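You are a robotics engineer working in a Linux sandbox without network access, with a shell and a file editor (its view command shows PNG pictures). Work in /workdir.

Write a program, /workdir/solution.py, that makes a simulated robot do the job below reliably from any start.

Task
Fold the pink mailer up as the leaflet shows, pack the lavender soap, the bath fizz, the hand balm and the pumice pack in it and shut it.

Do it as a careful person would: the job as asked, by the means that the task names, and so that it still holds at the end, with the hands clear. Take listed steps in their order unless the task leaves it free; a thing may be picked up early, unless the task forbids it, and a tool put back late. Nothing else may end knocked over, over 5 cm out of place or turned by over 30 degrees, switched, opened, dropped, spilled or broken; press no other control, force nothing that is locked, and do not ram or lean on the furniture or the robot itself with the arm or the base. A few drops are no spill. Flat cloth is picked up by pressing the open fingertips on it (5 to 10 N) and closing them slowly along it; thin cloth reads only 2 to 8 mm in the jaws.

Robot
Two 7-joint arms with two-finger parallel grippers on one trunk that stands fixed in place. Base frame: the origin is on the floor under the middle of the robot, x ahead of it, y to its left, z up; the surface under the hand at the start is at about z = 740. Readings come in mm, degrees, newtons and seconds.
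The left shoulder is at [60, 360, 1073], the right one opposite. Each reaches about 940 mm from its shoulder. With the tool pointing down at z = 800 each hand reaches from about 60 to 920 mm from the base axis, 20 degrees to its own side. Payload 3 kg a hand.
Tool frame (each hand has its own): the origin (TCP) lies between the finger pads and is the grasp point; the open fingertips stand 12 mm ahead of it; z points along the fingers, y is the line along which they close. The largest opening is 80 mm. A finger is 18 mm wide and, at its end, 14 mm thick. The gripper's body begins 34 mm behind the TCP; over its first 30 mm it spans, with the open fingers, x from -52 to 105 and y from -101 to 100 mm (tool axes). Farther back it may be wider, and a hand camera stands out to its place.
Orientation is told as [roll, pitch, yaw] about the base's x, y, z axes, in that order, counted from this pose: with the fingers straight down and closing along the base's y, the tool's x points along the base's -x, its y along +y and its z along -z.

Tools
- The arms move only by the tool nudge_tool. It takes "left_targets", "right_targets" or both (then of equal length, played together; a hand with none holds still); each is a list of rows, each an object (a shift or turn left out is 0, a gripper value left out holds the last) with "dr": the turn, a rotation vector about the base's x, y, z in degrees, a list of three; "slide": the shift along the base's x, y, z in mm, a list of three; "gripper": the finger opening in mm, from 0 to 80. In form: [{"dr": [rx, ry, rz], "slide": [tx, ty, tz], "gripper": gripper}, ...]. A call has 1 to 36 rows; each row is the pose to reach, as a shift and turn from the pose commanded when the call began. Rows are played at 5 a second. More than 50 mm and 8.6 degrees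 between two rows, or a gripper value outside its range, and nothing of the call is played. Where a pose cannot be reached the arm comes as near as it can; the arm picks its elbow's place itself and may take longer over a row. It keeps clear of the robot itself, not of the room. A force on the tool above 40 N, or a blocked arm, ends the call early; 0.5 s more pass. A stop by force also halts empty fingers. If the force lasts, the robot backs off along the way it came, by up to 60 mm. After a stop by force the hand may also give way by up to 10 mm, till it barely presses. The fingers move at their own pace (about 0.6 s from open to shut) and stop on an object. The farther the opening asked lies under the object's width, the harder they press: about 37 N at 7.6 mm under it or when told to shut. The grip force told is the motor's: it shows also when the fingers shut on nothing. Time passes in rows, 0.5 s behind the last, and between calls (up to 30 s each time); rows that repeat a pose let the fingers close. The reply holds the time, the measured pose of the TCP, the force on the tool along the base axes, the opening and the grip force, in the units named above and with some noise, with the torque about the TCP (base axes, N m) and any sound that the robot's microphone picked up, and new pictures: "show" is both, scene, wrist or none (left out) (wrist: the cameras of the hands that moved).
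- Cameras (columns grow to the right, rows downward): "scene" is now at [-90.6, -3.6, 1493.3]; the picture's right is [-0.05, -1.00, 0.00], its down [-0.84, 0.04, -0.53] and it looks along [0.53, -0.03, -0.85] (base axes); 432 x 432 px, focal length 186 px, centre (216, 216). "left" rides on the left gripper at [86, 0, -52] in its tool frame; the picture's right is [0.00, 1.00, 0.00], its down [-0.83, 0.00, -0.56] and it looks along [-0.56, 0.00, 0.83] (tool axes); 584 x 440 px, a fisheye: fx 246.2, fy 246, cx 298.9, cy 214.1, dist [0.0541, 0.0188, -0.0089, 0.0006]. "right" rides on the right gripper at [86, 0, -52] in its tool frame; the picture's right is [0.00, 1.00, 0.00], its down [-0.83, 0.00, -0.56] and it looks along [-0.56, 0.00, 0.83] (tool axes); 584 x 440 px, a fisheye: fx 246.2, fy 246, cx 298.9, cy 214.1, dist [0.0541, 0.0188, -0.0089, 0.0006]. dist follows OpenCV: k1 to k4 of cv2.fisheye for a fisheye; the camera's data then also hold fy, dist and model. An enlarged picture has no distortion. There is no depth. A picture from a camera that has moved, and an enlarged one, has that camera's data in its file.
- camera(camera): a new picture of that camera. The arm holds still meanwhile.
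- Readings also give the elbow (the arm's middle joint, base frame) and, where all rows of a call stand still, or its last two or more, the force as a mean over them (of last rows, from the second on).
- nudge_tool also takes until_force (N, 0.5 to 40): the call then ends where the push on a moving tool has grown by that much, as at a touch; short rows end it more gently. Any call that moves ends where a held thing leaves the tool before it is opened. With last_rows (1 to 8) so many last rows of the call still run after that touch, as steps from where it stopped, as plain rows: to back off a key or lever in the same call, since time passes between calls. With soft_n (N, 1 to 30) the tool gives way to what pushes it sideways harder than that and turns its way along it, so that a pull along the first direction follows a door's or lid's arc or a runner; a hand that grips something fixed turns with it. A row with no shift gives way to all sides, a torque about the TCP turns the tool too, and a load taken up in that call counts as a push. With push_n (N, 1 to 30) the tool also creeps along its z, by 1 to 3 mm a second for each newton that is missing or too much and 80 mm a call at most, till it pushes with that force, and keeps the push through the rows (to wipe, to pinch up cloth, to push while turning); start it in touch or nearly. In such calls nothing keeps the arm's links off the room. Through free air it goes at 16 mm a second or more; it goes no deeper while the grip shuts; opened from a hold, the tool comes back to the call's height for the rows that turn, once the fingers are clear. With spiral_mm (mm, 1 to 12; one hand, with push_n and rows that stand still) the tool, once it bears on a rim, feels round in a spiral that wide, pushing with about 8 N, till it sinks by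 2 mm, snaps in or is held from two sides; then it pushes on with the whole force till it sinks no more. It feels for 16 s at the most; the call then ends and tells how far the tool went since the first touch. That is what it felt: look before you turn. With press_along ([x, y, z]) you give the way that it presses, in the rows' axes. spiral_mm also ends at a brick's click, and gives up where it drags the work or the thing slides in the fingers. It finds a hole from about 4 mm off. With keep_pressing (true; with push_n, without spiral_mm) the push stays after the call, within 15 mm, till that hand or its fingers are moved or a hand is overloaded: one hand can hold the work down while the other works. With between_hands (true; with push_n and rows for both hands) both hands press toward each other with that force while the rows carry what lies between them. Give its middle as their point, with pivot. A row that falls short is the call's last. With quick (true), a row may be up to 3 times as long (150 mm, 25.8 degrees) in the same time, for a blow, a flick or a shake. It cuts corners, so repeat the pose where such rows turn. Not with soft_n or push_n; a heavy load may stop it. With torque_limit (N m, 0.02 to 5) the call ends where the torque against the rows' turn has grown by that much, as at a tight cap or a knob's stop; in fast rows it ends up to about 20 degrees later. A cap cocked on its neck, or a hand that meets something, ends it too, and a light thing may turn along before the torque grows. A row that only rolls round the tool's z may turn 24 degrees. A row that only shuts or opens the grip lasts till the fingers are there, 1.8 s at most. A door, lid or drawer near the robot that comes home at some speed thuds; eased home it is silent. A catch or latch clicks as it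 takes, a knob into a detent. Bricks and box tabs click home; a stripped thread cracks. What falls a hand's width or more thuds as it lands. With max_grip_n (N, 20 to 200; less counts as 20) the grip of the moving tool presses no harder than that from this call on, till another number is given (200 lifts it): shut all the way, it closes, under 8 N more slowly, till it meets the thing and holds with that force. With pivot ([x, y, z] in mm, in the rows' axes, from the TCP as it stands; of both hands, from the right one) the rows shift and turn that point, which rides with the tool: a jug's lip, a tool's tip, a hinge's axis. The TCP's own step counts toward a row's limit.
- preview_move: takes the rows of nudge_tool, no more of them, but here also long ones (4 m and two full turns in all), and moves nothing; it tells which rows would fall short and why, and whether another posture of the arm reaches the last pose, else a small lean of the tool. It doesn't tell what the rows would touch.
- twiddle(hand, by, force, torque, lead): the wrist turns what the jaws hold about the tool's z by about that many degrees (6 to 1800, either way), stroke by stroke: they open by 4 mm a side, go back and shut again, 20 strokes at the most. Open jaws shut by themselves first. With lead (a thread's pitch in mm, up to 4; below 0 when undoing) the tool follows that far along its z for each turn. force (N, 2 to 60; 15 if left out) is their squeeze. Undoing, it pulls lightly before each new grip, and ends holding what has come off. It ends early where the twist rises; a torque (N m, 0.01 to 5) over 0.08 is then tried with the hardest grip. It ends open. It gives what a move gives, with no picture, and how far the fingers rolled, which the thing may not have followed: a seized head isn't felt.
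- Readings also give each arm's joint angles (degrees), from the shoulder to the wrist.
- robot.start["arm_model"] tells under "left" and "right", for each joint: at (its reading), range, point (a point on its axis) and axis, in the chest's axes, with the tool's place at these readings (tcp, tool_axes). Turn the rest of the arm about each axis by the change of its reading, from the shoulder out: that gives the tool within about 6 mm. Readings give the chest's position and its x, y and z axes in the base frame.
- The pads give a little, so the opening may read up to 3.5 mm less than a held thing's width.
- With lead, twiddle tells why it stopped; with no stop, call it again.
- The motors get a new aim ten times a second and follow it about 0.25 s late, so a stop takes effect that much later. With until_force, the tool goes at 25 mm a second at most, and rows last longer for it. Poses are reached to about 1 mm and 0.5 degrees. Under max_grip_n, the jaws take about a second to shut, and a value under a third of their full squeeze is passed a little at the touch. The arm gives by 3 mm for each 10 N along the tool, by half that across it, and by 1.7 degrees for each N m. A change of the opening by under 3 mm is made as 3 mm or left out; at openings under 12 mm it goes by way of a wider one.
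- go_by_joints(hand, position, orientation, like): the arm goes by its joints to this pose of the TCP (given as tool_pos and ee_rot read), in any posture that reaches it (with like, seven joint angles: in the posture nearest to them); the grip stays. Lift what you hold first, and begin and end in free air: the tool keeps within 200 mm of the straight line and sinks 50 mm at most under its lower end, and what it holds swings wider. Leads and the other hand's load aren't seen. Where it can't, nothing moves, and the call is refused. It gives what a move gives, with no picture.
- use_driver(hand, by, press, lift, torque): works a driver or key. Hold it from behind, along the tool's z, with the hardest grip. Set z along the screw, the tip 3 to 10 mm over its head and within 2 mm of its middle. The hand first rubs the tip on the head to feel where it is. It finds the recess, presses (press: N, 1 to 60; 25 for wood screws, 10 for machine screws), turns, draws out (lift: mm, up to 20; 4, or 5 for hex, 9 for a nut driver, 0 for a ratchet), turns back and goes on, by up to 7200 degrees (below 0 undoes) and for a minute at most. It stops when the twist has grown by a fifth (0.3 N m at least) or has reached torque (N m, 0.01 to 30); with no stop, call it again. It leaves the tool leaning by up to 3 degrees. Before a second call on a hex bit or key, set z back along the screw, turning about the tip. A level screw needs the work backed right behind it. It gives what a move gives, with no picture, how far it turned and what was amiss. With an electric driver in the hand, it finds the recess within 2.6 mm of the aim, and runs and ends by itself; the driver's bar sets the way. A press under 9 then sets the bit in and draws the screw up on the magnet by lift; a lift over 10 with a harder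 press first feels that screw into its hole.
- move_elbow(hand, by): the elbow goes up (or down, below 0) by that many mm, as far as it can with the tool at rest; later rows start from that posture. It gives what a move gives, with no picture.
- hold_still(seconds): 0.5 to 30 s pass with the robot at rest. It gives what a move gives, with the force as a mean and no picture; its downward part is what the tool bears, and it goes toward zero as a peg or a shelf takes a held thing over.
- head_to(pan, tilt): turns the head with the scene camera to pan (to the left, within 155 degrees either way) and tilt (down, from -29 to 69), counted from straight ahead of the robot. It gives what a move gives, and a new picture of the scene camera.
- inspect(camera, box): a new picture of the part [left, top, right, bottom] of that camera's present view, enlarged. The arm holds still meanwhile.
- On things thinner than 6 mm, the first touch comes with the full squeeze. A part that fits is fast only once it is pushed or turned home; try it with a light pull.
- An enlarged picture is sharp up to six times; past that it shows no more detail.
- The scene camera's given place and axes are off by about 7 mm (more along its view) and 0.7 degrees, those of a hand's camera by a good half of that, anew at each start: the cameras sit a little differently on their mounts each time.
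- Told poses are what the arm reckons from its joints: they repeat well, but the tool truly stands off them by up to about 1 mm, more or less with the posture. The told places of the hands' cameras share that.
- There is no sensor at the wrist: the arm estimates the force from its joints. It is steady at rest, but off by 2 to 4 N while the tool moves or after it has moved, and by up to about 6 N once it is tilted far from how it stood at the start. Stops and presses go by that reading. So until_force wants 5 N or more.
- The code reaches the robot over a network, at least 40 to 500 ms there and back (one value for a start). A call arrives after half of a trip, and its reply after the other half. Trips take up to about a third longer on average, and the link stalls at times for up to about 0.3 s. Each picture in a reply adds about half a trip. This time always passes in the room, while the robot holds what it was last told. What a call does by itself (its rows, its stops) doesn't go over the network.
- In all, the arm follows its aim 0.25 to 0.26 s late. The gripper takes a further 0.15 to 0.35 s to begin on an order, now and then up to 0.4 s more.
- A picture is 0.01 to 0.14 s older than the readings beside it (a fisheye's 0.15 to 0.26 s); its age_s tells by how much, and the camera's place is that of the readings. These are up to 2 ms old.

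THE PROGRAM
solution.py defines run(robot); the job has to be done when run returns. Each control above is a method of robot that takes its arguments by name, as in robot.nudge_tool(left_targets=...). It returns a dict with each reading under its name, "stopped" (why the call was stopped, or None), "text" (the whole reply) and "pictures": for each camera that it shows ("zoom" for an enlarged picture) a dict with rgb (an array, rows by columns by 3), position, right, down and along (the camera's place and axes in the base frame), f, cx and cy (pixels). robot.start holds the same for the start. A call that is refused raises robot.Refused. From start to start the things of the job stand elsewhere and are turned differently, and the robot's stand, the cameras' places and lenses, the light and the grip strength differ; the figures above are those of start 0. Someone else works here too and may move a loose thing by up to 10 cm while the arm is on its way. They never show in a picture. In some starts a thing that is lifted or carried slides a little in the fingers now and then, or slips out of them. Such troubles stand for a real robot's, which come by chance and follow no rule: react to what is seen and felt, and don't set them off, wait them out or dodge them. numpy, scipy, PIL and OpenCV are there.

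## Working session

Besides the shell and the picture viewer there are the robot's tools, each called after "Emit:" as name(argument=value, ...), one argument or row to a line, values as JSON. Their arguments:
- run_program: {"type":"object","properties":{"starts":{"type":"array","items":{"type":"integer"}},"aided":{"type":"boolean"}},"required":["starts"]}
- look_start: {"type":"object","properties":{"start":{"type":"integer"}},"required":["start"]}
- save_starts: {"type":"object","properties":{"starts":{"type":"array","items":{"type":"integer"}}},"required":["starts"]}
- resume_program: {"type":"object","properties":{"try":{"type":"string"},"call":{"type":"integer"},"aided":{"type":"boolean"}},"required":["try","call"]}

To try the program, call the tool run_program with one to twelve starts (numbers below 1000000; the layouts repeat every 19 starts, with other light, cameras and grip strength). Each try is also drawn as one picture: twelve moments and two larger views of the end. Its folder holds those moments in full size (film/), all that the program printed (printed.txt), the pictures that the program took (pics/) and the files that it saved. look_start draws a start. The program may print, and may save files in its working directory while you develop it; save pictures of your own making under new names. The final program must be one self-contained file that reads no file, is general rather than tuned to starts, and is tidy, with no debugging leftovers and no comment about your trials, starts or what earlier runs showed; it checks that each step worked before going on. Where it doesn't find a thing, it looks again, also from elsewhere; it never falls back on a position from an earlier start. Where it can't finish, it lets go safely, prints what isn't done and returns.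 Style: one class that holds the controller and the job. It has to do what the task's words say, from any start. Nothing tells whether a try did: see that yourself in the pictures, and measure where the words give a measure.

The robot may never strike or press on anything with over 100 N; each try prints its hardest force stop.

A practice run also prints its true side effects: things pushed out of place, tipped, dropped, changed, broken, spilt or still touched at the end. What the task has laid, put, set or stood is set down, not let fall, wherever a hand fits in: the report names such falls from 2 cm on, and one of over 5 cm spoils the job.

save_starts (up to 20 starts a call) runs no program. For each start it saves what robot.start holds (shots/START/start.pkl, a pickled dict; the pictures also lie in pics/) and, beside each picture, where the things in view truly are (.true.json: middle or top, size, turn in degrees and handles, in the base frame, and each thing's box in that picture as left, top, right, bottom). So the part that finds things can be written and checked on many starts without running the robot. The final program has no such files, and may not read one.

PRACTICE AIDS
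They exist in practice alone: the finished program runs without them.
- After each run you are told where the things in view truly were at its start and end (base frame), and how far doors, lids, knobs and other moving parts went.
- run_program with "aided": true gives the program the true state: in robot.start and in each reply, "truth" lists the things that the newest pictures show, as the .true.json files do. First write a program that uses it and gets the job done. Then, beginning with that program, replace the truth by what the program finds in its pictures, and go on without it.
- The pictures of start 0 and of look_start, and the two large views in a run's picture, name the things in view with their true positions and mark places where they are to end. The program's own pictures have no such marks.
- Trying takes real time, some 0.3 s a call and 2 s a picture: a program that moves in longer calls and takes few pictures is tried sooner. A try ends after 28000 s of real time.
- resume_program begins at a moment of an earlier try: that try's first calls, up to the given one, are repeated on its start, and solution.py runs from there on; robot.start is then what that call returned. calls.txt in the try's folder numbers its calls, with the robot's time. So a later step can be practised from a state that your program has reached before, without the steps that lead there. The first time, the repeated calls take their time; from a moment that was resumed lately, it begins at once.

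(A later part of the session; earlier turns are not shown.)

Emit:
run_program(
  starts=[110,109,103,87,84,77,63,52],
  aided=true,
)

```text
start 110: the program ran to its end; ended at 200 s after 119 calls; force stops 0; side effects: none; picture: runs/096_start110/film.png
truly, at the start (base frame, mm): pink mailer middle [414.0, 93.0, 741.0], turned 154.0 degrees; lavender soap middle [679.0, 302.0, 749.0], turned 72.0 degrees; pink mailer inside top [412.0, 90.0, 743.0], turned 154.0 degrees; bath fizz middle [484.0, 263.0, 749.0], turned 141.0 degrees; hand balm middle [589.0, -96.0, 749.0], turned 44.0 degrees; pumice pack middle [569.0, -265.0, 749.0], turned 128.0 degrees; pink mailer left lid wing middle [441.0, -98.0, 741.0], turned to 0.0 degrees (shut 90.0, open 0.0); pink mailer left back ear middle [485.0, -29.0, 741.0], turned to 0.0 degrees (shut 90.0, open 0.0); pink mailer left inner wall middle [586.0, 9.0, 741.0], turned to -0.0 degrees (shut 90.0, open 0.0); pink mailer left wall top middle [558.0, 23.0, 741.0], turned to -0.0 degrees (shut 90.0, open 0.0); pink mailer left outer wall middle [529.0, 37.0, 741.0], turned to -0.0 degrees (shut 90.0, open 0.0); pink mailer lid middle [344.0, -50.0, 741.0], turned to -0.0 degrees (shut 90.0, open 0.0); pink mailer tuck flap middle [311.0, -118.0, 741.0], turned to -0.0 degrees (shut 90.0, open 0.0); pink mailer back wall middle [379.0, 21.0, 741.0], turned to -0.0 degrees (shut 90.0, open 0.0); pink mailer front wall middle [449.0, 165.0, 741.0], turned to 0.0 degrees (shut 90.0, open 0.0); pink mailer right front ear middle [343.0, 216.0, 741.0], turned to -0.0 degrees (shut 90.0, open 0.0)
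truly, at the end (base frame, mm): pink mailer middle [450.0, 39.0, 741.0], turned 178.0 degrees; lavender soap middle [614.0, 470.0, 749.0], turned 180.0 degrees; pink mailer inside top [450.0, 35.0, 743.0], turned 178.0 degrees; bath fizz middle [516.0, 470.0, 749.0], turned -179.0 degrees; hand balm middle [520.0, -470.0, 749.0], turned 0.0 degrees; pumice pack middle [615.0, -469.0, 749.0], turned 180.0 degrees; pink mailer tuck flap middle [445.0, -72.0, 914.0], turned to 1.1 degrees (shut 90.0, open 0.0); pink mailer lid middle [447.0, -43.0, 844.0], turned to -12.2 degrees (shut 90.0, open 0.0); pink mailer front wall middle [452.0, 91.0, 770.0], turned to 89.4 degrees (shut 90.0, open 0.0); pink mailer right lid wing middle [339.0, -39.0, 845.0], turned to 0.1 degrees (shut 90.0, open 0.0); pink mailer left lid wing middle [555.0, -48.0, 845.0], turned to 0.0 degrees (shut 90.0, open 0.0); pink mailer right front ear middle [336.0, 102.0, 769.0], turned to -15.9 degrees (shut 90.0, open 0.0); pink mailer left front ear middle [569.0, 92.0, 769.0], turned to -15.7 degrees (shut 90.0, open 0.0); pink mailer back wall middle [448.0, -18.0, 770.0], turned to 79.0 degrees (shut 90.0, open 0.0); pink mailer right outer wall middle [323.0, 44.0, 742.0], turned to 0.0 degrees (shut 90.0, open 0.0); pink mailer right back ear middle [330.0, -13.0, 769.0], turned to -0.7 degrees (shut 90.0, open 0.0)
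truly, parts that move: pink mailer left lid wing turns from 90 (shut) to 0 (open) degrees: 0 at the start, 0 to 0 on the way, 0 at the end; pink mailer left back ear turns from 90 (shut) to 0 (open) degrees: 0 at the start, -11.3 to 0 on the way, -0.7 at the end; pink mailer left inner wall turns from 90 (shut) to 0 (open) degrees: -0 at the start, -0 to -0 on the way, 0 at the end; pink mailer left wall top turns from 90 (shut) to 0 (open) degrees: -0 at the start, -0 to -0 on the way, 0 at the end; pink mailer left outer wall turns from 90 (shut) to 0 (open) degrees: -0 at the start, -0 to 3.2 on the way, 0 at the end; pink mailer lid turns from 90 (shut) to 0 (open) degrees: -0 at the start, -28.7 to 9.5 on the way, -12.2 at the end; pink mailer tuck flap turns from 90 (shut) to 0 (open) degrees: -0 at the start, -0 to 1.8 on the way, 1.1 at the end; pink mailer back wall turns from 90 (shut) to 0 (open) degrees: -0 at the start, -0 to 141.5 on the way, 79 at the end
The mailer is folded, packed and shut.
t=199

start 109: the program ran to its end; ended at 304 s after 160 calls; force stops 2, the hardest at 40 N; side effects: none; picture: runs/096_start109/film.png
truly, at the start (base frame, mm): pink mailer middle [576.0, -143.0, 741.0], turned 59.0 degrees; lavender soap middle [444.0, 363.0, 749.0], turned -24.0 degrees; pink mailer inside top [573.0, -141.0, 743.0], turned 59.0 degrees; bath fizz middle [522.0, 152.0, 749.0], turned 16.0 degrees; hand balm middle [381.0, -276.0, 749.0], turned -27.0 degrees; pumice pack middle [515.0, -481.0, 749.0], turned 13.0 degrees; pink mailer left wall top middle [493.0, -279.0, 741.0], turned to -0.0 degrees (shut 90.0, open 0.0); pink mailer left inner wall middle [477.0, -306.0, 741.0], turned to -0.0 degrees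 (shut 90.0, open 0.0); pink mailer left outer wall middle [510.0, -251.0, 741.0], turned to -0.0 degrees (shut 90.0, open 0.0); pink mailer left back ear middle [448.0, -202.0, 741.0], turned to 0.0 degrees (shut 90.0, open 0.0); pink mailer left front ear middle [583.0, -284.0, 741.0], turned to -0.0 degrees (shut 90.0, open 0.0); pink mailer right inner wall middle [676.0, 21.0, 741.0], turned to -0.0 degrees (shut 90.0, open 0.0); pink mailer left lid wing middle [384.0, -152.0, 741.0], turned to 0.0 degrees (shut 90.0, open 0.0); pink mailer right lid wing middle [496.0, 33.0, 741.0], turned to 0.0 degrees (shut 90.0, open 0.0); pink mailer right back ear middle [570.0, -1.0, 741.0], turned to 0.0 degrees (shut 90.0, open 0.0); pink mailer right wall top middle [660.0, -6.0, 741.0], turned to -0.0 degrees (shut 90.0, open 0.0)
truly, at the end (base frame, mm): pink mailer middle [460.0, -23.0, 741.0], turned 9.0 degrees; lavender soap middle [613.0, 470.0, 749.0], turned 0.0 degrees; pink mailer inside top [460.0, -19.0, 743.0], turned 9.0 degrees; bath fizz middle [516.0, 470.0, 749.0], turned 0.0 degrees; hand balm middle [612.0, -471.0, 749.0], turned 0.0 degrees; pumice pack middle [515.0, -481.0, 749.0], turned 13.0 degrees; pink mailer tuck flap middle [442.0, 91.0, 913.0], turned to 1.3 degrees (shut 90.0, open 0.0); pink mailer lid middle [447.0, 61.0, 844.0], turned to -10.6 degrees (shut 90.0, open 0.0); pink mailer right lid wing middle [554.0, 78.0, 844.0], turned to 0.0 degrees (shut 90.0, open 0.0); pink mailer left lid wing middle [340.0, 44.0, 844.0], turned to 0.2 degrees (shut 90.0, open 0.0); pink mailer left front ear middle [355.0, -99.0, 769.0], turned to -15.1 degrees (shut 90.0, open 0.0); pink mailer front wall middle [469.0, -74.0, 770.0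], turned to 88.9 degrees (shut 90.0, open 0.0); pink mailer back wall middle [451.0, 35.0, 770.0], turned to 76.7 degrees (shut 90.0, open 0.0); pink mailer right front ear middle [585.0, -62.0, 769.0], turned to -15.7 degrees (shut 90.0, open 0.0); pink mailer right back ear middle [567.0, 53.0, 768.0], turned to -1.0 degrees (shut 90.0, open 0.0); pink mailer left outer wall middle [335.0, -43.0, 742.0], turned to 0.0 degrees (shut 90.0, open 0.0)
truly, parts that move: pink mailer left wall top turns from 90 (shut) to 0 (open) degrees: -0 at the start, -0 to -0 on the way, 0 at the end; pink mailer left inner wall turns from 90 (shut) to 0 (open) degrees: -0 at the start, -0 to -0 on the way, 0 at the end; pink mailer left outer wall turns from 90 (shut) to 0 (open) degrees: -0 at the start, -0 to 3.1 on the way, 0 at the end; pink mailer left back ear turns from 90 (shut) to 0 (open) degrees: 0 at the start, 0 to 0 on the way, 0 at the end; pink mailer left front ear turns from 90 (shut) to 0 (open) degrees: -0 at the start, -34.6 to -0 on the way, -15.1 at the end; pink mailer right inner wall turns from 90 (shut) to 0 (open) degrees: -0 at the start, -0 to -0 on the way, 0 at the end; pink mailer left lid wing turns from 90 (shut) to 0 (open) degrees: 0 at the start, 0 to 0.2 on the way, 0.2 at the end; pink mailer right lid wing turns from 90 (shut) to 0 (open) degrees: 0 at the start, 0 to 0 on the way, 0 at the end
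Could not raise the front and back walls: stopped in row 5 (left hand): the force on the tool passed its limit at 40 N (the readings are from after the stop); the commanded pose is now the measured one
Could not raise the front and back walls: stopped in row 5 (left hand): the force on the tool passed its limit at 40 N (the readings are from after the stop); the commanded pose is now the measured one
The mailer is folded, packed and shut.
t=303

start 103: the program ran to its end; ended at 183 s after 121 calls; force stops 1, the hardest at 40 N; side effects: none; picture: runs/096_start103/film.png
truly, at the start (base frame, mm): pink mailer middle [509.0, 28.0, 741.0], turned -34.0 degrees; lavender soap middle [390.0, 298.0, 749.0], turned -178.0 degrees; pink mailer inside top [512.0, 32.0, 743.0], turned -34.0 degrees; bath fizz middle [521.0, 315.0, 749.0], turned -41.0 degrees; hand balm middle [631.0, -325.0, 749.0], turned 176.0 degrees; pumice pack middle [399.0, -323.0, 749.0], turned 9.0 degrees; pink mailer tuck flap middle [640.0, 223.0, 741.0], turned to -0.0 degrees (shut 90.0, open 0.0); pink mailer left lid wing middle [508.0, 221.0, 741.0], turned to 0.0 degrees (shut 90.0, open 0.0); pink mailer lid middle [598.0, 161.0, 741.0], turned to -0.0 degrees (shut 90.0, open 0.0); pink mailer left back ear middle [456.0, 159.0, 741.0], turned to 0.0 degrees (shut 90.0, open 0.0); pink mailer back wall middle [554.0, 95.0, 741.0], turned to -0.0 degrees (shut 90.0, open 0.0); pink mailer right lid wing middle [688.0, 101.0, 741.0], turned to 0.0 degrees (shut 90.0, open 0.0); pink mailer right front ear middle [563.0, -103.0, 741.0], turned to -0.0 degrees (shut 90.0, open 0.0); pink mailer right inner wall middle [668.0, -78.0, 741.0], turned to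 -0.0 degrees (shut 90.0, open 0.0); pink mailer right wall top middle [642.0, -61.0, 741.0], turned to -0.0 degrees (shut 90.0, open 0.0); pink mailer left outer wall middle [403.0, 99.0, 741.0], turned to -0.0 degrees (shut 90.0, open 0.0)
truly, at the end (base frame, mm): pink mailer middle [458.0, -35.0, 742.0], turned 1.0 degrees; lavender soap middle [515.0, 470.0, 749.0], turned 180.0 degrees; pink mailer inside top [458.0, -31.0, 743.0], turned 1.0 degrees; bath fizz middle [611.0, 471.0, 749.0], turned 0.0 degrees; hand balm middle [612.0, -469.0, 749.0], turned 180.0 degrees; pumice pack middle [517.0, -470.0, 749.0], turned 0.0 degrees; pink mailer tuck flap middle [457.0, 74.0, 915.0], turned to 1.1 degrees (shut 90.0, open 0.0); pink mailer lid middle [457.0, 46.0, 845.0], turned to -11.1 degrees (shut 90.0, open 0.0); pink mailer left lid wing middle [349.0, 45.0, 845.0], turned to 0.1 degrees (shut 90.0, open 0.0); pink mailer front wall middle [459.0, -87.0, 770.0], turned to 88.6 degrees (shut 90.0, open 0.0); pink mailer right lid wing middle [566.0, 47.0, 845.0], turned to 0.1 degrees (shut 90.0, open 0.0); pink mailer left front ear middle [342.0, -93.0, 769.0], turned to -12.6 degrees (shut 90.0, open 0.0); pink mailer right front ear middle [576.0, -91.0, 769.0], turned to -12.6 degrees (shut 90.0, open 0.0); pink mailer back wall middle [458.0, 22.0, 770.0], turned to 79.2 degrees (shut 90.0, open 0.0); pink mailer left back ear middle [340.0, 21.0, 769.0], turned to -0.7 degrees (shut 90.0, open 0.0); pink mailer left outer wall middle [331.0, -36.0, 742.0], turned to 0.0 degrees (shut 90.0, open 0.0)
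truly, parts that move: pink mailer tuck flap turns from 90 (shut) to 0 (open) degrees: -0 at the start, -0 to 1.7 on the way, 1.1 at the end; pink mailer left lid wing turns from 90 (shut) to 0 (open) degrees: 0 at the start, 0 to 0.1 on the way, 0.1 at the end; pink mailer lid turns from 90 (shut) to 0 (open) degrees: -0 at the start, -27.3 to 9.5 on the way, -11.1 at the end; pink mailer left back ear turns from 90 (shut) to 0 (open) degrees: 0 at the start, -0.7 to 0.3 on the way, -0.7 at the end; pink mailer back wall turns from 90 (shut) to 0 (open) degrees: -0 at the start, -0 to 142 on the way, 79.2 at the end; pink mailer right lid wing turns from 90 (shut) to 0 (open) degrees: 0 at the start, 0 to 0.1 on the way, 0.1 at the end; pink mailer right front ear turns from 90 (shut) to 0 (open) degrees: -0 at the start, -27.8 to -0 on the way, -12.6 at the end; pink mailer right inner wall turns from 90 (shut) to 0 (open) degrees: -0 at the start, -0 to -0 on the way, 0 at the end
The mailer is folded, packed and shut.
t=183

start 87: the program ran to its end; ended at 197 s after 131 calls; force stops 0; side effects: none; picture: runs/096_start87/film.png
truly, at the start (base frame, mm): pink mailer middle [482.0, -4.0, 741.0], turned -88.0 degrees; lavender soap middle [384.0, 219.0, 749.0], turned 143.0 degrees; pink mailer inside top [486.0, -4.0, 743.0], turned -88.0 degrees; bath fizz middle [403.0, 371.0, 749.0], turned -88.0 degrees; hand balm middle [430.0, -338.0, 749.0], turned -157.0 degrees; pumice pack middle [571.0, -418.0, 749.0], turned -167.0 degrees; pink mailer left inner wall middle [476.0, 187.0, 741.0], turned to -0.0 degrees (shut 90.0, open 0.0); pink mailer left lid wing middle [639.0, 109.0, 741.0], turned to 0.0 degrees (shut 90.0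, open 0.0); pink mailer left back ear middle [558.0, 116.0, 741.0], turned to 0.0 degrees (shut 90.0, open 0.0); pink mailer left wall top middle [477.0, 156.0, 741.0], turned to -0.0 degrees (shut 90.0, open 0.0); pink mailer left outer wall middle [478.0, 123.0, 741.0], turned to -0.0 degrees (shut 90.0, open 0.0); pink mailer right inner wall middle [488.0, -195.0, 741.0], turned to -0.0 degrees (shut 90.0, open 0.0); pink mailer right back ear middle [565.0, -119.0, 741.0], turned to 0.0 degrees (shut 90.0, open 0.0); pink mailer right lid wing middle [645.0, -107.0, 741.0], turned to 0.0 degrees (shut 90.0, open 0.0); pink mailer right wall top middle [487.0, -164.0, 741.0], turned to -0.0 degrees (shut 90.0, open 0.0); pink mailer right outer wall middle [486.0, -132.0, 741.0], turned to -0.0 degrees (shut 90.0, open 0.0)
truly, at the end (base frame, mm): pink mailer middle [458.0, -35.0, 742.0], turned 1.0 degrees; lavender soap middle [613.0, 470.0, 749.0], turned 180.0 degrees; pink mailer inside top [458.0, -31.0, 743.0], turned 1.0 degrees; bath fizz middle [518.0, 470.0, 749.0], turned 0.0 degrees; hand balm middle [421.0, -469.0, 749.0], turned -180.0 degrees; pumice pack middle [571.0, -418.0, 749.0], turned -167.0 degrees; pink mailer tuck flap middle [456.0, 75.0, 914.0], turned to 1.1 degrees (shut 90.0, open 0.0); pink mailer lid middle [456.0, 47.0, 845.0], turned to -10.7 degrees (shut 90.0, open 0.0); pink mailer left lid wing middle [348.0, 45.0, 845.0], turned to 0.1 degrees (shut 90.0, open 0.0); pink mailer front wall middle [459.0, -87.0, 770.0], turned to 88.7 degrees (shut 90.0, open 0.0); pink mailer right lid wing middle [565.0, 48.0, 845.0], turned to 0.1 degrees (shut 90.0, open 0.0); pink mailer left front ear middle [342.0, -94.0, 769.0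], turned to -12.4 degrees (shut 90.0, open 0.0); pink mailer right front ear middle [575.0, -90.0, 769.0], turned to -12.4 degrees (shut 90.0, open 0.0); pink mailer back wall middle [457.0, 22.0, 770.0], turned to 78.5 degrees (shut 90.0, open 0.0); pink mailer left back ear middle [339.0, 20.0, 768.0], turned to -0.7 degrees (shut 90.0, open 0.0); pink mailer left outer wall middle [330.0, -37.0, 742.0], turned to 0.0 degrees (shut 90.0, open 0.0)
truly, parts that move: pink mailer left inner wall turns from 90 (shut) to 0 (open) degrees: -0 at the start, -0 to -0 on the way, 0 at the end; pink mailer left lid wing turns from 90 (shut) to 0 (open) degrees: 0 at the start, 0 to 0.1 on the way, 0.1 at the end; pink mailer left back ear turns from 90 (shut) to 0 (open) degrees: 0 at the start, -9.9 to 0 on the way, -0.7 at the end; pink mailer left wall top turns from 90 (shut) to 0 (open) degrees: -0 at the start, -0 to -0 on the way, 0 at the end; pink mailer left outer wall turns from 90 (shut) to 0 (open) degrees: -0 at the start, -0 to 3.2 on the way, 0 at the end; pink mailer right inner wall turns from 90 (shut) to 0 (open) degrees: -0 at the start, -0 to -0 on the way, 0 at the end; pink mailer right back ear turns from 90 (shut) to 0 (open) degrees: 0 at the start, -9.9 to 0.1 on the way, -0.7 at the end; pink mailer right lid wing turns from 90 (shut) to 0 (open) degrees: 0 at the start, 0 to 0.1 on the way, 0.1 at the end
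Could not put the gifts aside: the fingers met something
The mailer is folded, packed and shut.
t=197

start 84: the program ran to its end; ended at 184 s after 119 calls; force stops 0; side effects: none; picture: runs/096_start84/film.png
truly, at the start (base frame, mm): pink mailer middle [509.0, 28.0, 741.0], turned -34.0 degrees; lavender soap middle [390.0, 298.0, 749.0], turned -178.0 degrees; pink mailer inside top [512.0, 31.0, 743.0], turned -34.0 degrees; bath fizz middle [521.0, 315.0, 749.0], turned -41.0 degrees; hand balm middle [631.0, -325.0, 749.0], turned 176.0 degrees; pumice pack middle [399.0, -324.0, 749.0], turned 9.0 degrees; pink mailer left lid wing middle [508.0, 221.0, 741.0], turned to 0.0 degrees (shut 90.0, open 0.0); pink mailer lid middle [598.0, 161.0, 741.0], turned to -0.0 degrees (shut 90.0, open 0.0); pink mailer tuck flap middle [640.0, 223.0, 741.0], turned to -0.0 degrees (shut 90.0, open 0.0); pink mailer left back ear middle [456.0, 159.0, 741.0], turned to 0.0 degrees (shut 90.0, open 0.0); pink mailer back wall middle [554.0, 95.0, 741.0], turned to -0.0 degrees (shut 90.0, open 0.0); pink mailer right front ear middle [563.0, -103.0, 741.0], turned to -0.0 degrees (shut 90.0, open 0.0); pink mailer right lid wing middle [688.0, 101.0, 741.0], turned to 0.0 degrees (shut 90.0, open 0.0); pink mailer left outer wall middle [403.0, 99.0, 741.0], turned to -0.0 degrees (shut 90.0, open 0.0); pink mailer left wall top middle [376.0, 117.0, 741.0], turned to -0.0 degrees (shut 90.0, open 0.0); pink mailer right back ear middle [651.0, 28.0, 741.0], turned to 0.0 degrees (shut 90.0, open 0.0)
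truly, at the end (base frame, mm): pink mailer middle [458.0, -37.0, 741.0], turned 1.0 degrees; lavender soap middle [610.0, 470.0, 749.0], turned -180.0 degrees; pink mailer inside top [458.0, -33.0, 743.0], turned 1.0 degrees; bath fizz middle [517.0, 469.0, 749.0], turned 0.0 degrees; hand balm middle [513.0, -470.0, 749.0], turned -180.0 degrees; pumice pack middle [611.0, -470.0, 749.0], turned 0.0 degrees; pink mailer tuck flap middle [457.0, 73.0, 914.0], turned to 1.3 degrees (shut 90.0, open 0.0); pink mailer lid middle [457.0, 45.0, 845.0], turned to -10.6 degrees (shut 90.0, open 0.0); pink mailer left lid wing middle [349.0, 43.0, 845.0], turned to 0.1 degrees (shut 90.0, open 0.0); pink mailer front wall middle [459.0, -89.0, 770.0], turned to 88.7 degrees (shut 90.0, open 0.0); pink mailer left front ear middle [342.0, -96.0, 769.0], turned to -12.7 degrees (shut 90.0, open 0.0); pink mailer right lid wing middle [565.0, 46.0, 845.0], turned to 0.1 degrees (shut 90.0, open 0.0); pink mailer right front ear middle [576.0, -93.0, 769.0], turned to -12.7 degrees (shut 90.0, open 0.0); pink mailer back wall middle [457.0, 20.0, 770.0], turned to 78.4 degrees (shut 90.0, open 0.0); pink mailer left back ear middle [340.0, 18.0, 768.0], turned to -0.8 degrees (shut 90.0, open 0.0); pink mailer left outer wall middle [331.0, -39.0, 742.0], turned to 0.0 degrees (shut 90.0, open 0.0)
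truly, parts that move: pink mailer left lid wing turns from 90 (shut) to 0 (open) degrees: 0 at the start, 0 to 0.1 on the way, 0.1 at the end; pink mailer lid turns from 90 (shut) to 0 (open) degrees: -0 at the start, -25.9 to 9.5 on the way, -10.6 at the end; pink mailer tuck flap turns from 90 (shut) to 0 (open) degrees: -0 at the start, -0 to 1.7 on the way, 1.3 at the end; pink mailer left back ear turns from 90 (shut) to 0 (open) degrees: 0 at the start, -9.1 to 0 on the way, -0.8 at the end; pink mailer back wall turns from 90 (shut) to 0 (open) degrees: -0 at the start, -0 to 140.5 on the way, 78.4 at the end; pink mailer right front ear turns from 90 (shut) to 0 (open) degrees: -0 at the start, -27.8 to -0 on the way, -12.7 at the end; pink mailer right lid wing turns from 90 (shut) to 0 (open) degrees: 0 at the start, 0 to 0.1 on the way, 0.1 at the end; pink mailer left outer wall turns from 90 (shut) to 0 (open) degrees: -0 at the start, -0 to 3.4 on the way, 0 at the end
The mailer is folded, packed and shut.
t=183

start 77: the program ran to its end; ended at 230 s after 130 calls; force stops 0; side effects: none; picture: runs/096_start77/film.png
truly, at the start (base frame, mm): pink mailer middle [458.0, -13.0, 741.0], turned -99.0 degrees; lavender soap middle [377.0, 383.0, 749.0], turned 70.0 degrees; pink mailer inside top [462.0, -14.0, 743.0], turned -99.0 degrees; bath fizz middle [613.0, 409.0, 749.0], turned -116.0 degrees; hand balm middle [554.0, -239.0, 749.0], turned 6.0 degrees; pumice pack middle [454.0, -289.0, 749.0], turned 140.0 degrees; pink mailer left inner wall middle [488.0, 176.0, 741.0], turned to -0.0 degrees (shut 90.0, open 0.0); pink mailer left wall top middle [483.0, 145.0, 741.0], turned to -0.0 degrees (shut 90.0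, open 0.0); pink mailer left outer wall middle [478.0, 113.0, 741.0], turned to -0.0 degrees (shut 90.0, open 0.0); pink mailer left back ear middle [555.0, 90.0, 741.0], turned to 0.0 degrees (shut 90.0, open 0.0); pink mailer right inner wall middle [428.0, -202.0, 741.0], turned to -0.0 degrees (shut 90.0, open 0.0); pink mailer right back ear middle [518.0, -142.0, 741.0], turned to 0.0 degrees (shut 90.0, open 0.0); pink mailer right wall top middle [433.0, -171.0, 741.0], turned to -0.0 degrees (shut 90.0, open 0.0); pink mailer right outer wall middle [438.0, -139.0, 741.0], turned to -0.0 degrees (shut 90.0, open 0.0); pink mailer right lid wing middle [599.0, -145.0, 741.0], turned to 0.0 degrees (shut 90.0, open 0.0); pink mailer left front ear middle [399.0, 115.0, 741.0], turned to -0.0 degrees (shut 90.0, open 0.0)
truly, at the end (base frame, mm): pink mailer middle [422.0, 44.0, 742.0], turned 177.0 degrees; lavender soap middle [519.0, 469.0, 749.0], turned 180.0 degrees; pink mailer inside top [422.0, 40.0, 743.0], turned 177.0 degrees; bath fizz middle [613.0, 409.0, 749.0], turned -116.0 degrees; hand balm middle [614.0, -470.0, 749.0], turned 0.0 degrees; pumice pack middle [518.0, -470.0, 749.0], turned -180.0 degrees; pink mailer tuck flap middle [417.0, -62.0, 916.0], turned to 1.1 degrees (shut 90.0, open 0.0); pink mailer lid middle [418.0, -36.0, 845.0], turned to -9.5 degrees (shut 90.0, open 0.0); pink mailer front wall middle [425.0, 96.0, 770.0], turned to 88.2 degrees (shut 90.0, open 0.0); pink mailer left lid wing middle [526.0, -42.0, 845.0], turned to 0.0 degrees (shut 90.0, open 0.0); pink mailer right front ear middle [308.0, 107.0, 769.0], turned to -11.8 degrees (shut 90.0, open 0.0); pink mailer left front ear middle [542.0, 95.0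, 769.0], turned to -11.8 degrees (shut 90.0, open 0.0); pink mailer right lid wing middle [310.0, -31.0, 845.0], turned to 0.1 degrees (shut 90.0, open 0.0); pink mailer back wall middle [419.0, -13.0, 770.0], turned to 78.9 degrees (shut 90.0, open 0.0); pink mailer left back ear middle [537.0, -19.0, 768.0], turned to -1.1 degrees (shut 90.0, open 0.0); pink mailer right outer wall middle [295.0, 50.0, 742.0], turned to 0.0 degrees (shut 90.0, open 0.0)
truly, parts that move: pink mailer left inner wall turns from 90 (shut) to 0 (open) degrees: -0 at the start, -0 to -0 on the way, -0 at the end; pink mailer left wall top turns from 90 (shut) to 0 (open) degrees: -0 at the start, -0 to -0 on the way, 0 at the end; pink mailer left outer wall turns from 90 (shut) to 0 (open) degrees: -0 at the start, -0 to 3.3 on the way, -0 at the end; pink mailer left back ear turns from 90 (shut) to 0 (open) degrees: 0 at the start, -9.5 to 0 on the way, -1.1 at the end; pink mailer right inner wall turns from 90 (shut) to 0 (open) degrees: -0 at the start, -0 to -0 on the way, 0 at the end; pink mailer right back ear turns from 90 (shut) to 0 (open) degrees: 0 at the start, 0 to 0.2 on the way, 0.1 at the end; pink mailer right wall top turns from 90 (shut) to 0 (open) degrees: -0 at the start, -0 to -0 on the way, 0 at the end; pink mailer right outer wall turns from 90 (shut) to 0 (open) degrees: -0 at the start, -0 to 3.4 on the way, 0 at the end
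Could not put the gifts aside: the hand balm is not between the fingers
The mailer is folded, packed and shut.
t=228

start 63: the program ran to its end; ended at 200 s after 120 calls; force stops 0; side effects: none; picture: runs/096_start63/film.png
truly, at the start (base frame, mm): pink mailer middle [506.0, 132.0, 741.0], turned 100.0 degrees; lavender soap middle [560.0, 363.0, 749.0], turned -62.0 degrees; pink mailer inside top [502.0, 131.0, 743.0], turned 100.0 degrees; bath fizz middle [647.0, 332.0, 749.0], turned -91.0 degrees; hand balm middle [467.0, -217.0, 749.0], turned -176.0 degrees; pumice pack middle [583.0, -283.0, 749.0], turned 5.0 degrees; pink mailer left inner wall middle [539.0, -57.0, 741.0], turned to -0.0 degrees (shut 90.0, open 0.0); pink mailer left wall top middle [534.0, -26.0, 741.0], turned to -0.0 degrees (shut 90.0, open 0.0); pink mailer left front ear middle [604.0, 30.0, 741.0], turned to -0.0 degrees (shut 90.0, open 0.0); pink mailer left outer wall middle [528.0, 6.0, 741.0], turned to -0.0 degrees (shut 90.0, open 0.0); pink mailer right inner wall middle [473.0, 320.0, 741.0], turned to -0.0 degrees (shut 90.0, open 0.0); pink mailer right wall top middle [479.0, 289.0, 741.0], turned to -0.0 degrees (shut 90.0, open 0.0); pink mailer right outer wall middle [484.0, 257.0, 741.0], turned to -0.0 degrees (shut 90.0, open 0.0); pink mailer right back ear middle [408.0, 234.0, 741.0], turned to 0.0 degrees (shut 90.0, open 0.0); mailer leaflet middle [873.0, 81.0, 873.0], turned -99.0 degrees; pink mailer right front ear middle [564.0, 261.0, 741.0], turned to -0.0 degrees (shut 90.0, open 0.0)
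truly, at the end (base frame, mm): pink mailer middle [484.0, 37.0, 742.0], turned 174.0 degrees; lavender soap middle [520.0, 470.0, 749.0], turned 0.0 degrees; pink mailer inside top [484.0, 33.0, 743.0], turned 174.0 degrees; bath fizz middle [615.0, 471.0, 749.0], turned 0.0 degrees; hand balm middle [518.0, -470.0, 749.0], turned -180.0 degrees; pumice pack middle [614.0, -470.0, 749.0], turned 0.0 degrees; pink mailer tuck flap middle [474.0, -71.0, 915.0], turned to 1.1 degrees (shut 90.0, open 0.0); pink mailer lid middle [476.0, -44.0, 845.0], turned to -10.6 degrees (shut 90.0, open 0.0); pink mailer right front ear middle [373.0, 105.0, 769.0], turned to -12.7 degrees (shut 90.0, open 0.0); pink mailer right lid wing middle [369.0, -33.0, 845.0], turned to 0.1 degrees (shut 90.0, open 0.0); pink mailer front wall middle [489.0, 89.0, 770.0], turned to 88.8 degrees (shut 90.0, open 0.0); pink mailer left lid wing middle [584.0, -54.0, 845.0], turned to 0.0 degrees (shut 90.0, open 0.0); pink mailer left front ear middle [606.0, 82.0, 769.0], turned to -12.7 degrees (shut 90.0, open 0.0); pink mailer back wall middle [478.0, -20.0, 770.0], turned to 79.0 degrees (shut 90.0, open 0.0); pink mailer right outer wall middle [357.0, 49.0, 741.0], turned to -0.0 degrees (shut 90.0, open 0.0); pink mailer right wall top middle [325.0, 52.0, 741.0], turned to -0.0 degrees (shut 90.0, open 0.0)
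truly, parts that move: pink mailer left inner wall turns from 90 (shut) to 0 (open) degrees: -0 at the start, -0 to -0 on the way, -0 at the end; pink mailer left wall top turns from 90 (shut) to 0 (open) degrees: -0 at the start, -0 to -0 on the way, -0 at the end; pink mailer left front ear turns from 90 (shut) to 0 (open) degrees: -0 at the start, -28 to 0.1 on the way, -12.7 at the end; pink mailer left outer wall turns from 90 (shut) to 0 (open) degrees: -0 at the start, -0 to 2.6 on the way, -0 at the end; pink mailer right inner wall turns from 90 (shut) to 0 (open) degrees: -0 at the start, -0 to -0 on the way, 0 at the end; pink mailer right wall top turns from 90 (shut) to 0 (open) degrees: -0 at the start, -0 to -0 on the way, -0 at the end; pink mailer right outer wall turns from 90 (shut) to 0 (open) degrees: -0 at the start, -0 to 2.7 on the way, -0 at the end; pink mailer right back ear turns from 90 (shut) to 0 (open) degrees: 0 at the start, -11.3 to 0 on the way, -11.3 at the end
The mailer is folded, packed and shut.
t=199

start 52: the program ran to its end; ended at 481 s after 242 calls; force stops 4, the hardest at 40 N; side effects: none; picture: runs/096_start52/film.png
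truly, at the start (base frame, mm): pink mailer middle [576.0, -143.0, 741.0], turned 59.0 degrees; lavender soap middle [444.0, 363.0, 749.0], turned -24.0 degrees; pink mailer inside top [573.0, -141.0, 743.0], turned 59.0 degrees; bath fizz middle [522.0, 152.0, 749.0], turned 16.0 degrees; hand balm middle [381.0, -276.0, 749.0], turned -27.0 degrees; pumice pack middle [515.0, -481.0, 749.0], turned 13.0 degrees; pink mailer right lid wing middle [496.0, 33.0, 741.0], turned to 0.0 degrees (shut 90.0, open 0.0); pink mailer right back ear middle [570.0, -1.0, 741.0], turned to 0.0 degrees (shut 90.0, open 0.0); pink mailer right inner wall middle [676.0, 21.0, 741.0], turned to -0.0 degrees (shut 90.0, open 0.0); pink mailer right wall top middle [660.0, -6.0, 741.0], turned to -0.0 degrees (shut 90.0, open 0.0); pink mailer right outer wall middle [643.0, -34.0, 741.0], turned to -0.0 degrees (shut 90.0, open 0.0); pink mailer left inner wall middle [477.0, -306.0, 741.0], turned to -0.0 degrees (shut 90.0, open 0.0); pink mailer left wall top middle [493.0, -279.0, 741.0], turned to -0.0 degrees (shut 90.0, open 0.0); pink mailer left outer wall middle [510.0, -251.0, 741.0], turned to -0.0 degrees (shut 90.0, open 0.0); pink mailer lid middle [440.0, -60.0, 741.0], turned to -0.0 degrees (shut 90.0, open 0.0); pink mailer left front ear middle [583.0, -284.0, 741.0], turned to -0.0 degrees (shut 90.0, open 0.0)
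truly, at the end (base frame, mm): pink mailer middle [456.0, 33.0, 741.0], turned 8.0 degrees; lavender soap middle [612.0, 470.0, 749.0], turned 0.0 degrees; pink mailer inside top [456.0, 37.0, 743.0], turned 8.0 degrees; bath fizz middle [517.0, 470.0, 749.0], turned 0.0 degrees; hand balm middle [613.0, -470.0, 749.0], turned 0.0 degrees; pumice pack middle [515.0, -481.0, 749.0], turned 13.0 degrees; pink mailer tuck flap middle [441.0, 146.0, 913.0], turned to 1.1 degrees (shut 90.0, open 0.0); pink mailer lid middle [445.0, 116.0, 844.0], turned to -10.8 degrees (shut 90.0, open 0.0); pink mailer right lid wing middle [552.0, 131.0, 844.0], turned to 0.1 degrees (shut 90.0, open 0.0); pink mailer left lid wing middle [338.0, 101.0, 844.0], turned to 0.1 degrees (shut 90.0, open 0.0); pink mailer back wall middle [448.0, 90.0, 770.0], turned to 77.3 degrees (shut 90.0, open 0.0); pink mailer right back ear middle [565.0, 107.0, 768.0], turned to -0.8 degrees (shut 90.0, open 0.0); pink mailer left back ear middle [332.0, 74.0, 768.0], turned to -0.8 degrees (shut 90.0, open 0.0); pink mailer left front ear middle [349.0, -40.0, 769.0], turned to -15.8 degrees (shut 90.0, open 0.0); pink mailer front wall middle [464.0, -18.0, 770.0], turned to 89.2 degrees (shut 90.0, open 0.0); pink mailer right outer wall middle [583.0, 51.0, 742.0], turned to 0.0 degrees (shut 90.0, open 0.0)
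truly, parts that move: pink mailer right lid wing turns from 90 (shut) to 0 (open) degrees: 0 at the start, 0 to 0.1 on the way, 0.1 at the end; pink mailer right back ear turns from 90 (shut) to 0 (open) degrees: 0 at the start, -5.7 to 0 on the way, -0.8 at the end; pink mailer right inner wall turns from 90 (shut) to 0 (open) degrees: -0 at the start, -0 to -0 on the way, 0 at the end; pink mailer right wall top turns from 90 (shut) to 0 (open) degrees: -0 at the start, -0 to -0 on the way, -0 at the end; pink mailer right outer wall turns from 90 (shut) to 0 (open) degrees: -0 at the start, -0 to 2.9 on the way, 0 at the end; pink mailer left inner wall turns from 90 (shut) to 0 (open) degrees: -0 at the start, -0 to -0 on the way, -0 at the end; pink mailer left wall top turns from 90 (shut) to 0 (open) degrees: -0 at the start, -0 to -0 on the way, -0 at the end; pink mailer left outer wall turns from 90 (shut) to 0 (open) degrees: -0 at the start, -0 to 3 on the way, 0.2 at the end
Could not raise the front and back walls: stopped in row 7 (left hand): the force on the tool passed its limit at 40 N (the readings are from after the stop); the commanded pose is now the measured one
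Could not raise the front and back walls: stopped in row 6 (left hand): the force on the tool passed its limit at 40 N (the readings are from after the stop); the commanded pose is now the measured one
Could not raise the front and back walls: stopped in row 7 (left hand): the force on the tool passed its limit at 40 N (the readings are from after the stop); the commanded pose is now the measured one
Could not raise the front and back walls: stopped in row 17 (left hand): the force on the tool passed its limit at 40 N (the readings are from after the stop); the commanded pose is now the measured one
Could not raise the front and back walls: the front wall is not under the fingers
The mailer is folded, packed and shut.
t=479
```

```bash
cd /workdir && for s in 109 52 103; do echo == $s; grep -E "get_under_front:9(8[0-9]|9[0-9])|pin_front|crease|FAILED|^    q|passed" runs/096_start$s/log.txt | grep -v "^#" | cut -c1-175 | grep -vE "get_under_front:98[0-4]" ; done | sed 's/the force on the tool passed.*//' | head -90
```

```text
== 109
 71 t104 get_under_front:986 L[-10 70 14.6] F[-2 -2 -2] w80.0 box[-2 -0 1 0]  
 81 t132 get_under_front:991 R[33 -88 22.5] F[-1 0 1] w0.0 box[-1 -1 19 0] ba=20 fr=5 ou+=3 ou-=3 
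 82 t136 get_under_front:993 R[34 -80 40.2] F[-1 -0 0] w0.0 box[-1 -0 23 0] ba=25 fr=5 
 83 t139 get_under_front:994 L[-10 2 59.4] F[-0 1 -2] w80.0 box[-2 2 22 0] fr=5 ba=24 
 84 t144 get_under_front:996 L[-10 0 8.4] F[-5 -5 20] w80.0 R[34 -90 25.5] F[0 -2 -4] w0.0 box[-1 -4 4 0] fr=43 ba=22 
 85 t146 pin_front:1012 R[34 -72 42.9] F[0 -3 -4] w0.0 q[-42 44 54] box[-0 1 2 1] fr=70 ba=22 
 86 t148 pin_front:1012 R[34 -57 46.9] F[-0 -1 -1] w0.0 q[-39 45 53] box[0 15 2 2] fr=75 ba=20 NOTE stopped in row 5 (left hand): 
    q [35 36 14 125 39 7 -80] [-39 45 53 134 11 27 -90]
!! FAILED raise the front and back walls RuntimeError('stopped in row 5 (left hand): 
104 t182 get_under_front:986 L[-10 70 14.1] F[-1 -1 0] w80.0 box[-2 3 19 0] ba=20 fr=42 
105 t185 get_under_front:990 L[-11 70 7.5] F[-1 -1 1] w80.0 box[-2 3 19 0] ba=20 fr=42 TOUCH
106 t186 get_under_front:990 L[-10 70 7.0] F[-2 -0 20] w80.0 box[-2 3 19 0] ba=20 fr=42 
107 t188 get_under_front:991 R[33 -88 22.1] F[-0 -1 -0] w0.0 box[-2 3 19 0] ba=20 fr=42 
108 t192 get_under_front:993 R[34 -80 40.8] F[-1 0 2] w0.0 box[-2 3 20 0] ba=22 fr=42 ou+=3 ou-=3 
109 t196 get_under_front:994 L[-9 2 59.2] F[-2 0 1] w80.0 box[-2 3 20 0] fr=42 ba=22 
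110 t200 get_under_front:996 L[-9 4 6.0] F[-3 -1 13] w80.0 R[34 -89 26.9] F[-1 1 0] w0.0 box[-1 -4 0 0] fr=50 ba=21 
111 t202 pin_front:1012 R[33 -71 43.8] F[-2 -3 0] w0.0 q[18 26 1] box[-1 -1 0 1] fr=77 ba=21 
112 t204 pin_front:1012 R[34 -60 46.9] F[2 -3 -1] w0.0 q[21 28 -1] box[-1 11 1 2] fr=76 ba=20 NOTE stopped in row 5 (left hand): 
    q [33 35 15 126 43 6 -85] [21 28 -1 128 63 47 -122]
!! FAILED raise the front and back walls RuntimeError('stopped in row 5 (left hand): 
129 t236 get_under_front:986 L[-10 69 13.7] F[-2 -2 -1] w80.0 box[-2 2 19 0] ba=20 fr=44 
130 t238 get_under_front:990 L[-10 70 7.5] F[-1 -2 1] w80.0 box[-2 3 19 0] ba=20 fr=44 TOUCH
131 t239 get_under_front:990 L[-10 70 7.0] F[-1 -2 21] w80.0 box[-2 3 19 0] ba=20 fr=44 
132 t241 get_under_front:991 R[34 -88 21.9] F[-1 -0 -0] w0.0 box[-2 3 19 0] ba=20 fr=44 ou+=3 ou-=3 
133 t245 get_under_front:993 R[34 -79 40.5] F[-1 1 0] w0.0 box[-2 3 20 0] ba=22 fr=44 ou+=3 ou-=3 
134 t249 get_under_front:994 L[-9 2 60.0] F[-1 1 -0] w80.0 box[-2 3 20 0] fr=44 ba=22 
135 t253 get_under_front:996 L[-9 4 6.0] F[-4 1 16] w80.0 R[34 -89 26.5] F[-0 -0 1] w0.0 box[-2 -4 0 0] fr=50 ba=21 
136 t255 pin_front:1012 R[33 -71 43.7] F[-1 -3 0] w0.0 q[12 28 10] box[-2 -2 0 1] fr=78 ba=21 
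137 t257 pin_front:1012 R[33 -48 46.3] F[1 -5 0] w0.0 q[14 30 9] box[-2 -2 0 1] fr=106 ba=21 
138 t259 pin_front:1012 R[34 -24 33.5] F[-4 -6 4] w0.0 q[15 32 10] box[-2 -1 0 1] fr=137 ba=21 fe+=-4 fe-=-4 
139 t261 crease:1006 R[34 -21 29.8] F[-4 -2 15] w0.0 box[-2 -1 0 1] fr=143 ba=21 fe+=-16 fe-=-16 
140 t262 crease:1006 R[34 -19 25.6] F[-8 4 28] w0.0 box[-2 -1 0 1] fr=148 ba=21 fe+=-30 fe-=-30 
141 t263 crease:1006 R[34 -19 24.4] F[-6 2 30] w0.0 box[-1 -1 0 1] fr=149 ba=21 fe+=-32 fe-=-35 
142 t265 pin_front:1014 L[-10 59 99.4] F[-1 -2 -2] w80.0 q[19 17 25] box[-1 -1 0 1] fr=150 fe+=-32 ba=21 fe-=-34 
143 t266 crease:1006 R[34 -21 23.3] F[-7 -3 32] w0.0 box[-1 -1 0 1] fr=150 fe+=-32 ba=21 fe-=-34 
144 t267 crease:1006 R[34 -21 23.3] F[-4 1 24] w0.0 box[-1 -1 0 1] fr=149 fe+=-32 ba=21 fe-=-33 
145 t268 crease:1006 R[35 -21 23.3] F[-7 -1 31] w0.0 box[-1 -1 0 1] fr=149 fe+=-32 ba=21 fe-=-33 
151 t284 crease:1006 L[34 24 35.3] F[-2 3 12] w0.0 box[-1 -3 0 1] ba=131 fr=149 li=-14 fe+=-32 fe-=-32 
152 t285 crease:1006 L[34 23 30.2] F[-4 2 20] w0.0 box[-1 -3 0 1] ba=136 fr=149 li=-22 fe+=-32 fe-=-32 
153 t286 crease:1006 L[34 23 28.9] F[-3 1 21] w0.0 box[-1 -3 0 1] ba=137 fr=149 li=-24 fe+=-32 fe-=-32 
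== 52
 71 t103 get_under_front:986 L[-10 69 14.7] F[-4 2 1] w79.8 box[-2 -0 1 0]  
 81 t132 get_under_front:991 R[34 -88 21.8] F[1 -1 0] w0.0 box[-0 -1 20 0] ba=22 ou+=3 ou-=3 
 82 t136 get_under_front:993 R[34 -80 40.3] F[-1 -2 2] w0.0 box[-0 1 24 0] ba=26 
 83 t140 get_under_front:994 L[-10 3 59.3] F[-1 2 2] w79.8 box[-1 4 23 0] ba=25 
 84 t144 get_under_front:996 L[-9 2 7.2] F[-2 -2 15] w79.6 R[34 -89 25.3] F[-2 -1 -3] w0.0 box[-1 3 2 0] fr=42 ba=22 
 85 t146 pin_front:1012 R[35 -80 39.6] F[2 -1 -0] w0.0 q[-48 49 56] box[-1 10 3 1] fr=50 ba=22 NOTE stopped in row 7 (left hand): 
    q [35 36 14 125 39 7 -80] [-48 49 56 140 -5 15 -87]
!! FAILED raise the front and back walls RuntimeError('stopped in row 7 (left hand): 
103 t181 get_under_front:986 L[-10 70 13.7] F[-2 -1 1] w79.8 box[-2 2 18 0] ba=20 fr=26 
104 t183 get_under_front:990 L[-10 70 7.1] F[-3 1 2] w79.8 box[-2 3 19 0] ba=20 fr=26 TOUCH
105 t184 get_under_front:990 L[-10 70 6.7] F[-5 2 19] w79.6 box[-2 3 18 0] ba=20 fr=26 
106 t186 get_under_front:991 R[34 -89 22.5] F[-0 1 -2] w0.0 box[-2 3 18 0] ba=20 fr=26 
107 t190 get_under_front:993 R[35 -80 40.3] F[-1 1 1] w0.0 box[-2 3 21 -0] ba=23 fr=27 ou+=3 ou-=3 
108 t194 get_under_front:994 L[-10 1 60.2] F[-1 1 1] w79.8 box[-2 3 21 -0] fr=27 ba=22 
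109 t198 get_under_front:996 L[-10 2 5.9] F[-3 0 14] w79.8 R[34 -89 26.1] F[1 -2 -0] w0.0 box[-1 -3 0 0] fr=49 ba=22 
110 t201 pin_front:1012 R[33 -73 43.5] F[-0 -4 1] w0.0 q[19 26 0] box[-0 1 0 1] fr=74 ba=22 
111 t202 pin_front:1012 R[33 -58 47.1] F[-2 -2 1] w0.0 q[20 28 -1] box[-1 15 1 1] fr=75 ba=21 NOTE stopped in row 6 (left hand): 
    q [35 36 14 126 42 7 -83] [20 28 -1 128 61 48 -121]
!! FAILED raise the front and back walls RuntimeError('stopped in row 6 (left hand): 
128 t235 get_under_front:986 L[-10 70 13.8] F[-2 2 -2] w79.8 box[-2 3 19 0] ba=21 fr=42 
129 t237 get_under_front:990 L[-9 70 7.3] F[-3 1 -0] w79.8 box[-2 3 20 0] ba=21 fr=42 TOUCH
130 t238 get_under_front:990 L[-9 70 6.8] F[-2 1 18] w79.6 box[-2 3 19 0] ba=21 fr=42 
131 t240 get_under_front:991 R[33 -88 22.1] F[-1 -1 2] w0.0 box[-2 3 19 0] ba=21 fr=42 
132 t244 get_under_front:993 R[33 -80 40.6] F[-0 0 1] w0.0 box[-2 3 21 0] ba=23 fr=43 ou+=3 ou-=3 
133 t248 get_under_front:994 L[-10 2 60.1] F[-2 2 1] w79.8 box[-2 4 21 0] fr=43 ba=23 
134 t252 get_under_front:996 L[-10 3 6.0] F[-4 1 14] w79.6 R[34 -90 26.5] F[-0 -2 0] w0.0 box[-3 -4 0 0] fr=51 ba=22 
135 t255 pin_front:1012 R[33 -72 43.6] F[1 -2 1] w0.0 q[12 27 9] box[-2 2 3 0] fr=70 ba=22 NOTE stopped in row 7 (left hand): 
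    q [31 35 16 128 44 6 -87] [12 27 9 130 65 39 -128]
!! FAILED raise the front and back walls RuntimeError('stopped in row 7 (left hand): 
152 t286 get_under_front:986 L[-10 70 13.8] F[0 2 0] w79.8 box[-2 3 20 0] ba=22 fr=42 
153 t288 get_under_front:990 L[-10 71 7.1] F[-0 1 0] w79.8 box[-2 3 20 0] ba=22 fr=42 TOUCH
154 t289 get_under_front:990 L[-10 70 6.6] F[0 0 21] w80.0 box[-2 3 20 0] ba=22 fr=42 
155 t291 get_under_front:991 R[34 -88 22.4] F[-0 -0 -0] w0.0 box[-2 3 20 0] ba=22 fr=42 
156 t295 get_under_front:993 R[34 -80 39.9] F[-0 -0 3] w0.0 box[-2 4 21 0] ba=23 fr=43 ou+=3 ou-=3 
157 t299 get_under_front:994 L[-9 2 60.2] F[-3 3 0] w79.8 box[-2 4 21 0] fr=43 ba=23 
158 t303 get_under_front:996 L[-10 3 6.3] F[-2 1 2] w80.0 R[34 -89 26.6] F[-1 -2 3] w0.0 box[-2 -2 1 1] fr=49 ba=22 NOTE stopped in row 17 (left hand): the force on the tool p
    q [32 35 15 128 44 6 -87] [-1 30 23 133 73 26 -143]
!! FAILED raise the front and back walls RuntimeError('stopped in row 17 (left hand): 
176 t336 get_under_front:986 L[-10 70 13.9] F[-1 2 1] w79.8 box[-2 3 20 0] ba=22 fr=42 
177 t339 get_under_front:990 L[-10 70 7.4] F[-1 2 2] w79.8 box[-2 3 20 0] ba=22 fr=42 TOUCH
178 t340 get_under_front:990 L[-10 70 6.9] F[2 1 21] w79.8 box[-2 3 20 0] ba=22 fr=42 
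179 t342 get_under_front:991 R[34 -88 22.8] F[-1 -3 -1] w0.0 box[-2 3 20 0] ba=22 fr=42 
180 t346 get_under_front:993 R[34 -79 40.7] F[1 -2 2] w0.0 box[-2 3 21 0] ba=23 fr=43 ou+=3 ou-=3 
181 t350 get_under_front:994 L[-11 2 59.8] F[-2 1 0] w79.8 box[-3 3 21 0] fr=43 ba=22 
182 t354 get_under_front:996 L[-10 3 6.0] F[-4 1 16] w79.8 R[33 -89 27.0] F[-1 -1 0] w0.0 box[-2 -4 0 0] fr=52 ba=22 
183 t356 pin_front:1012 R[33 -71 42.8] F[1 -2 -2] w0.0 q[18 27 4] box[-2 -2 1 0] fr=79 ba=22 
184 t359 pin_front:1012 R[33 -47 45.2] F[2 -4 0] w0.0 q[20 29 3] box[-3 16 2 3] fr=83 ba=21 
185 t361 pin_front:1012 R[33 -24 31.9] F[-0 -4 4] w0.0 q[21 32 5] box[-6 47 0 5] fr=71 ba=20 
```

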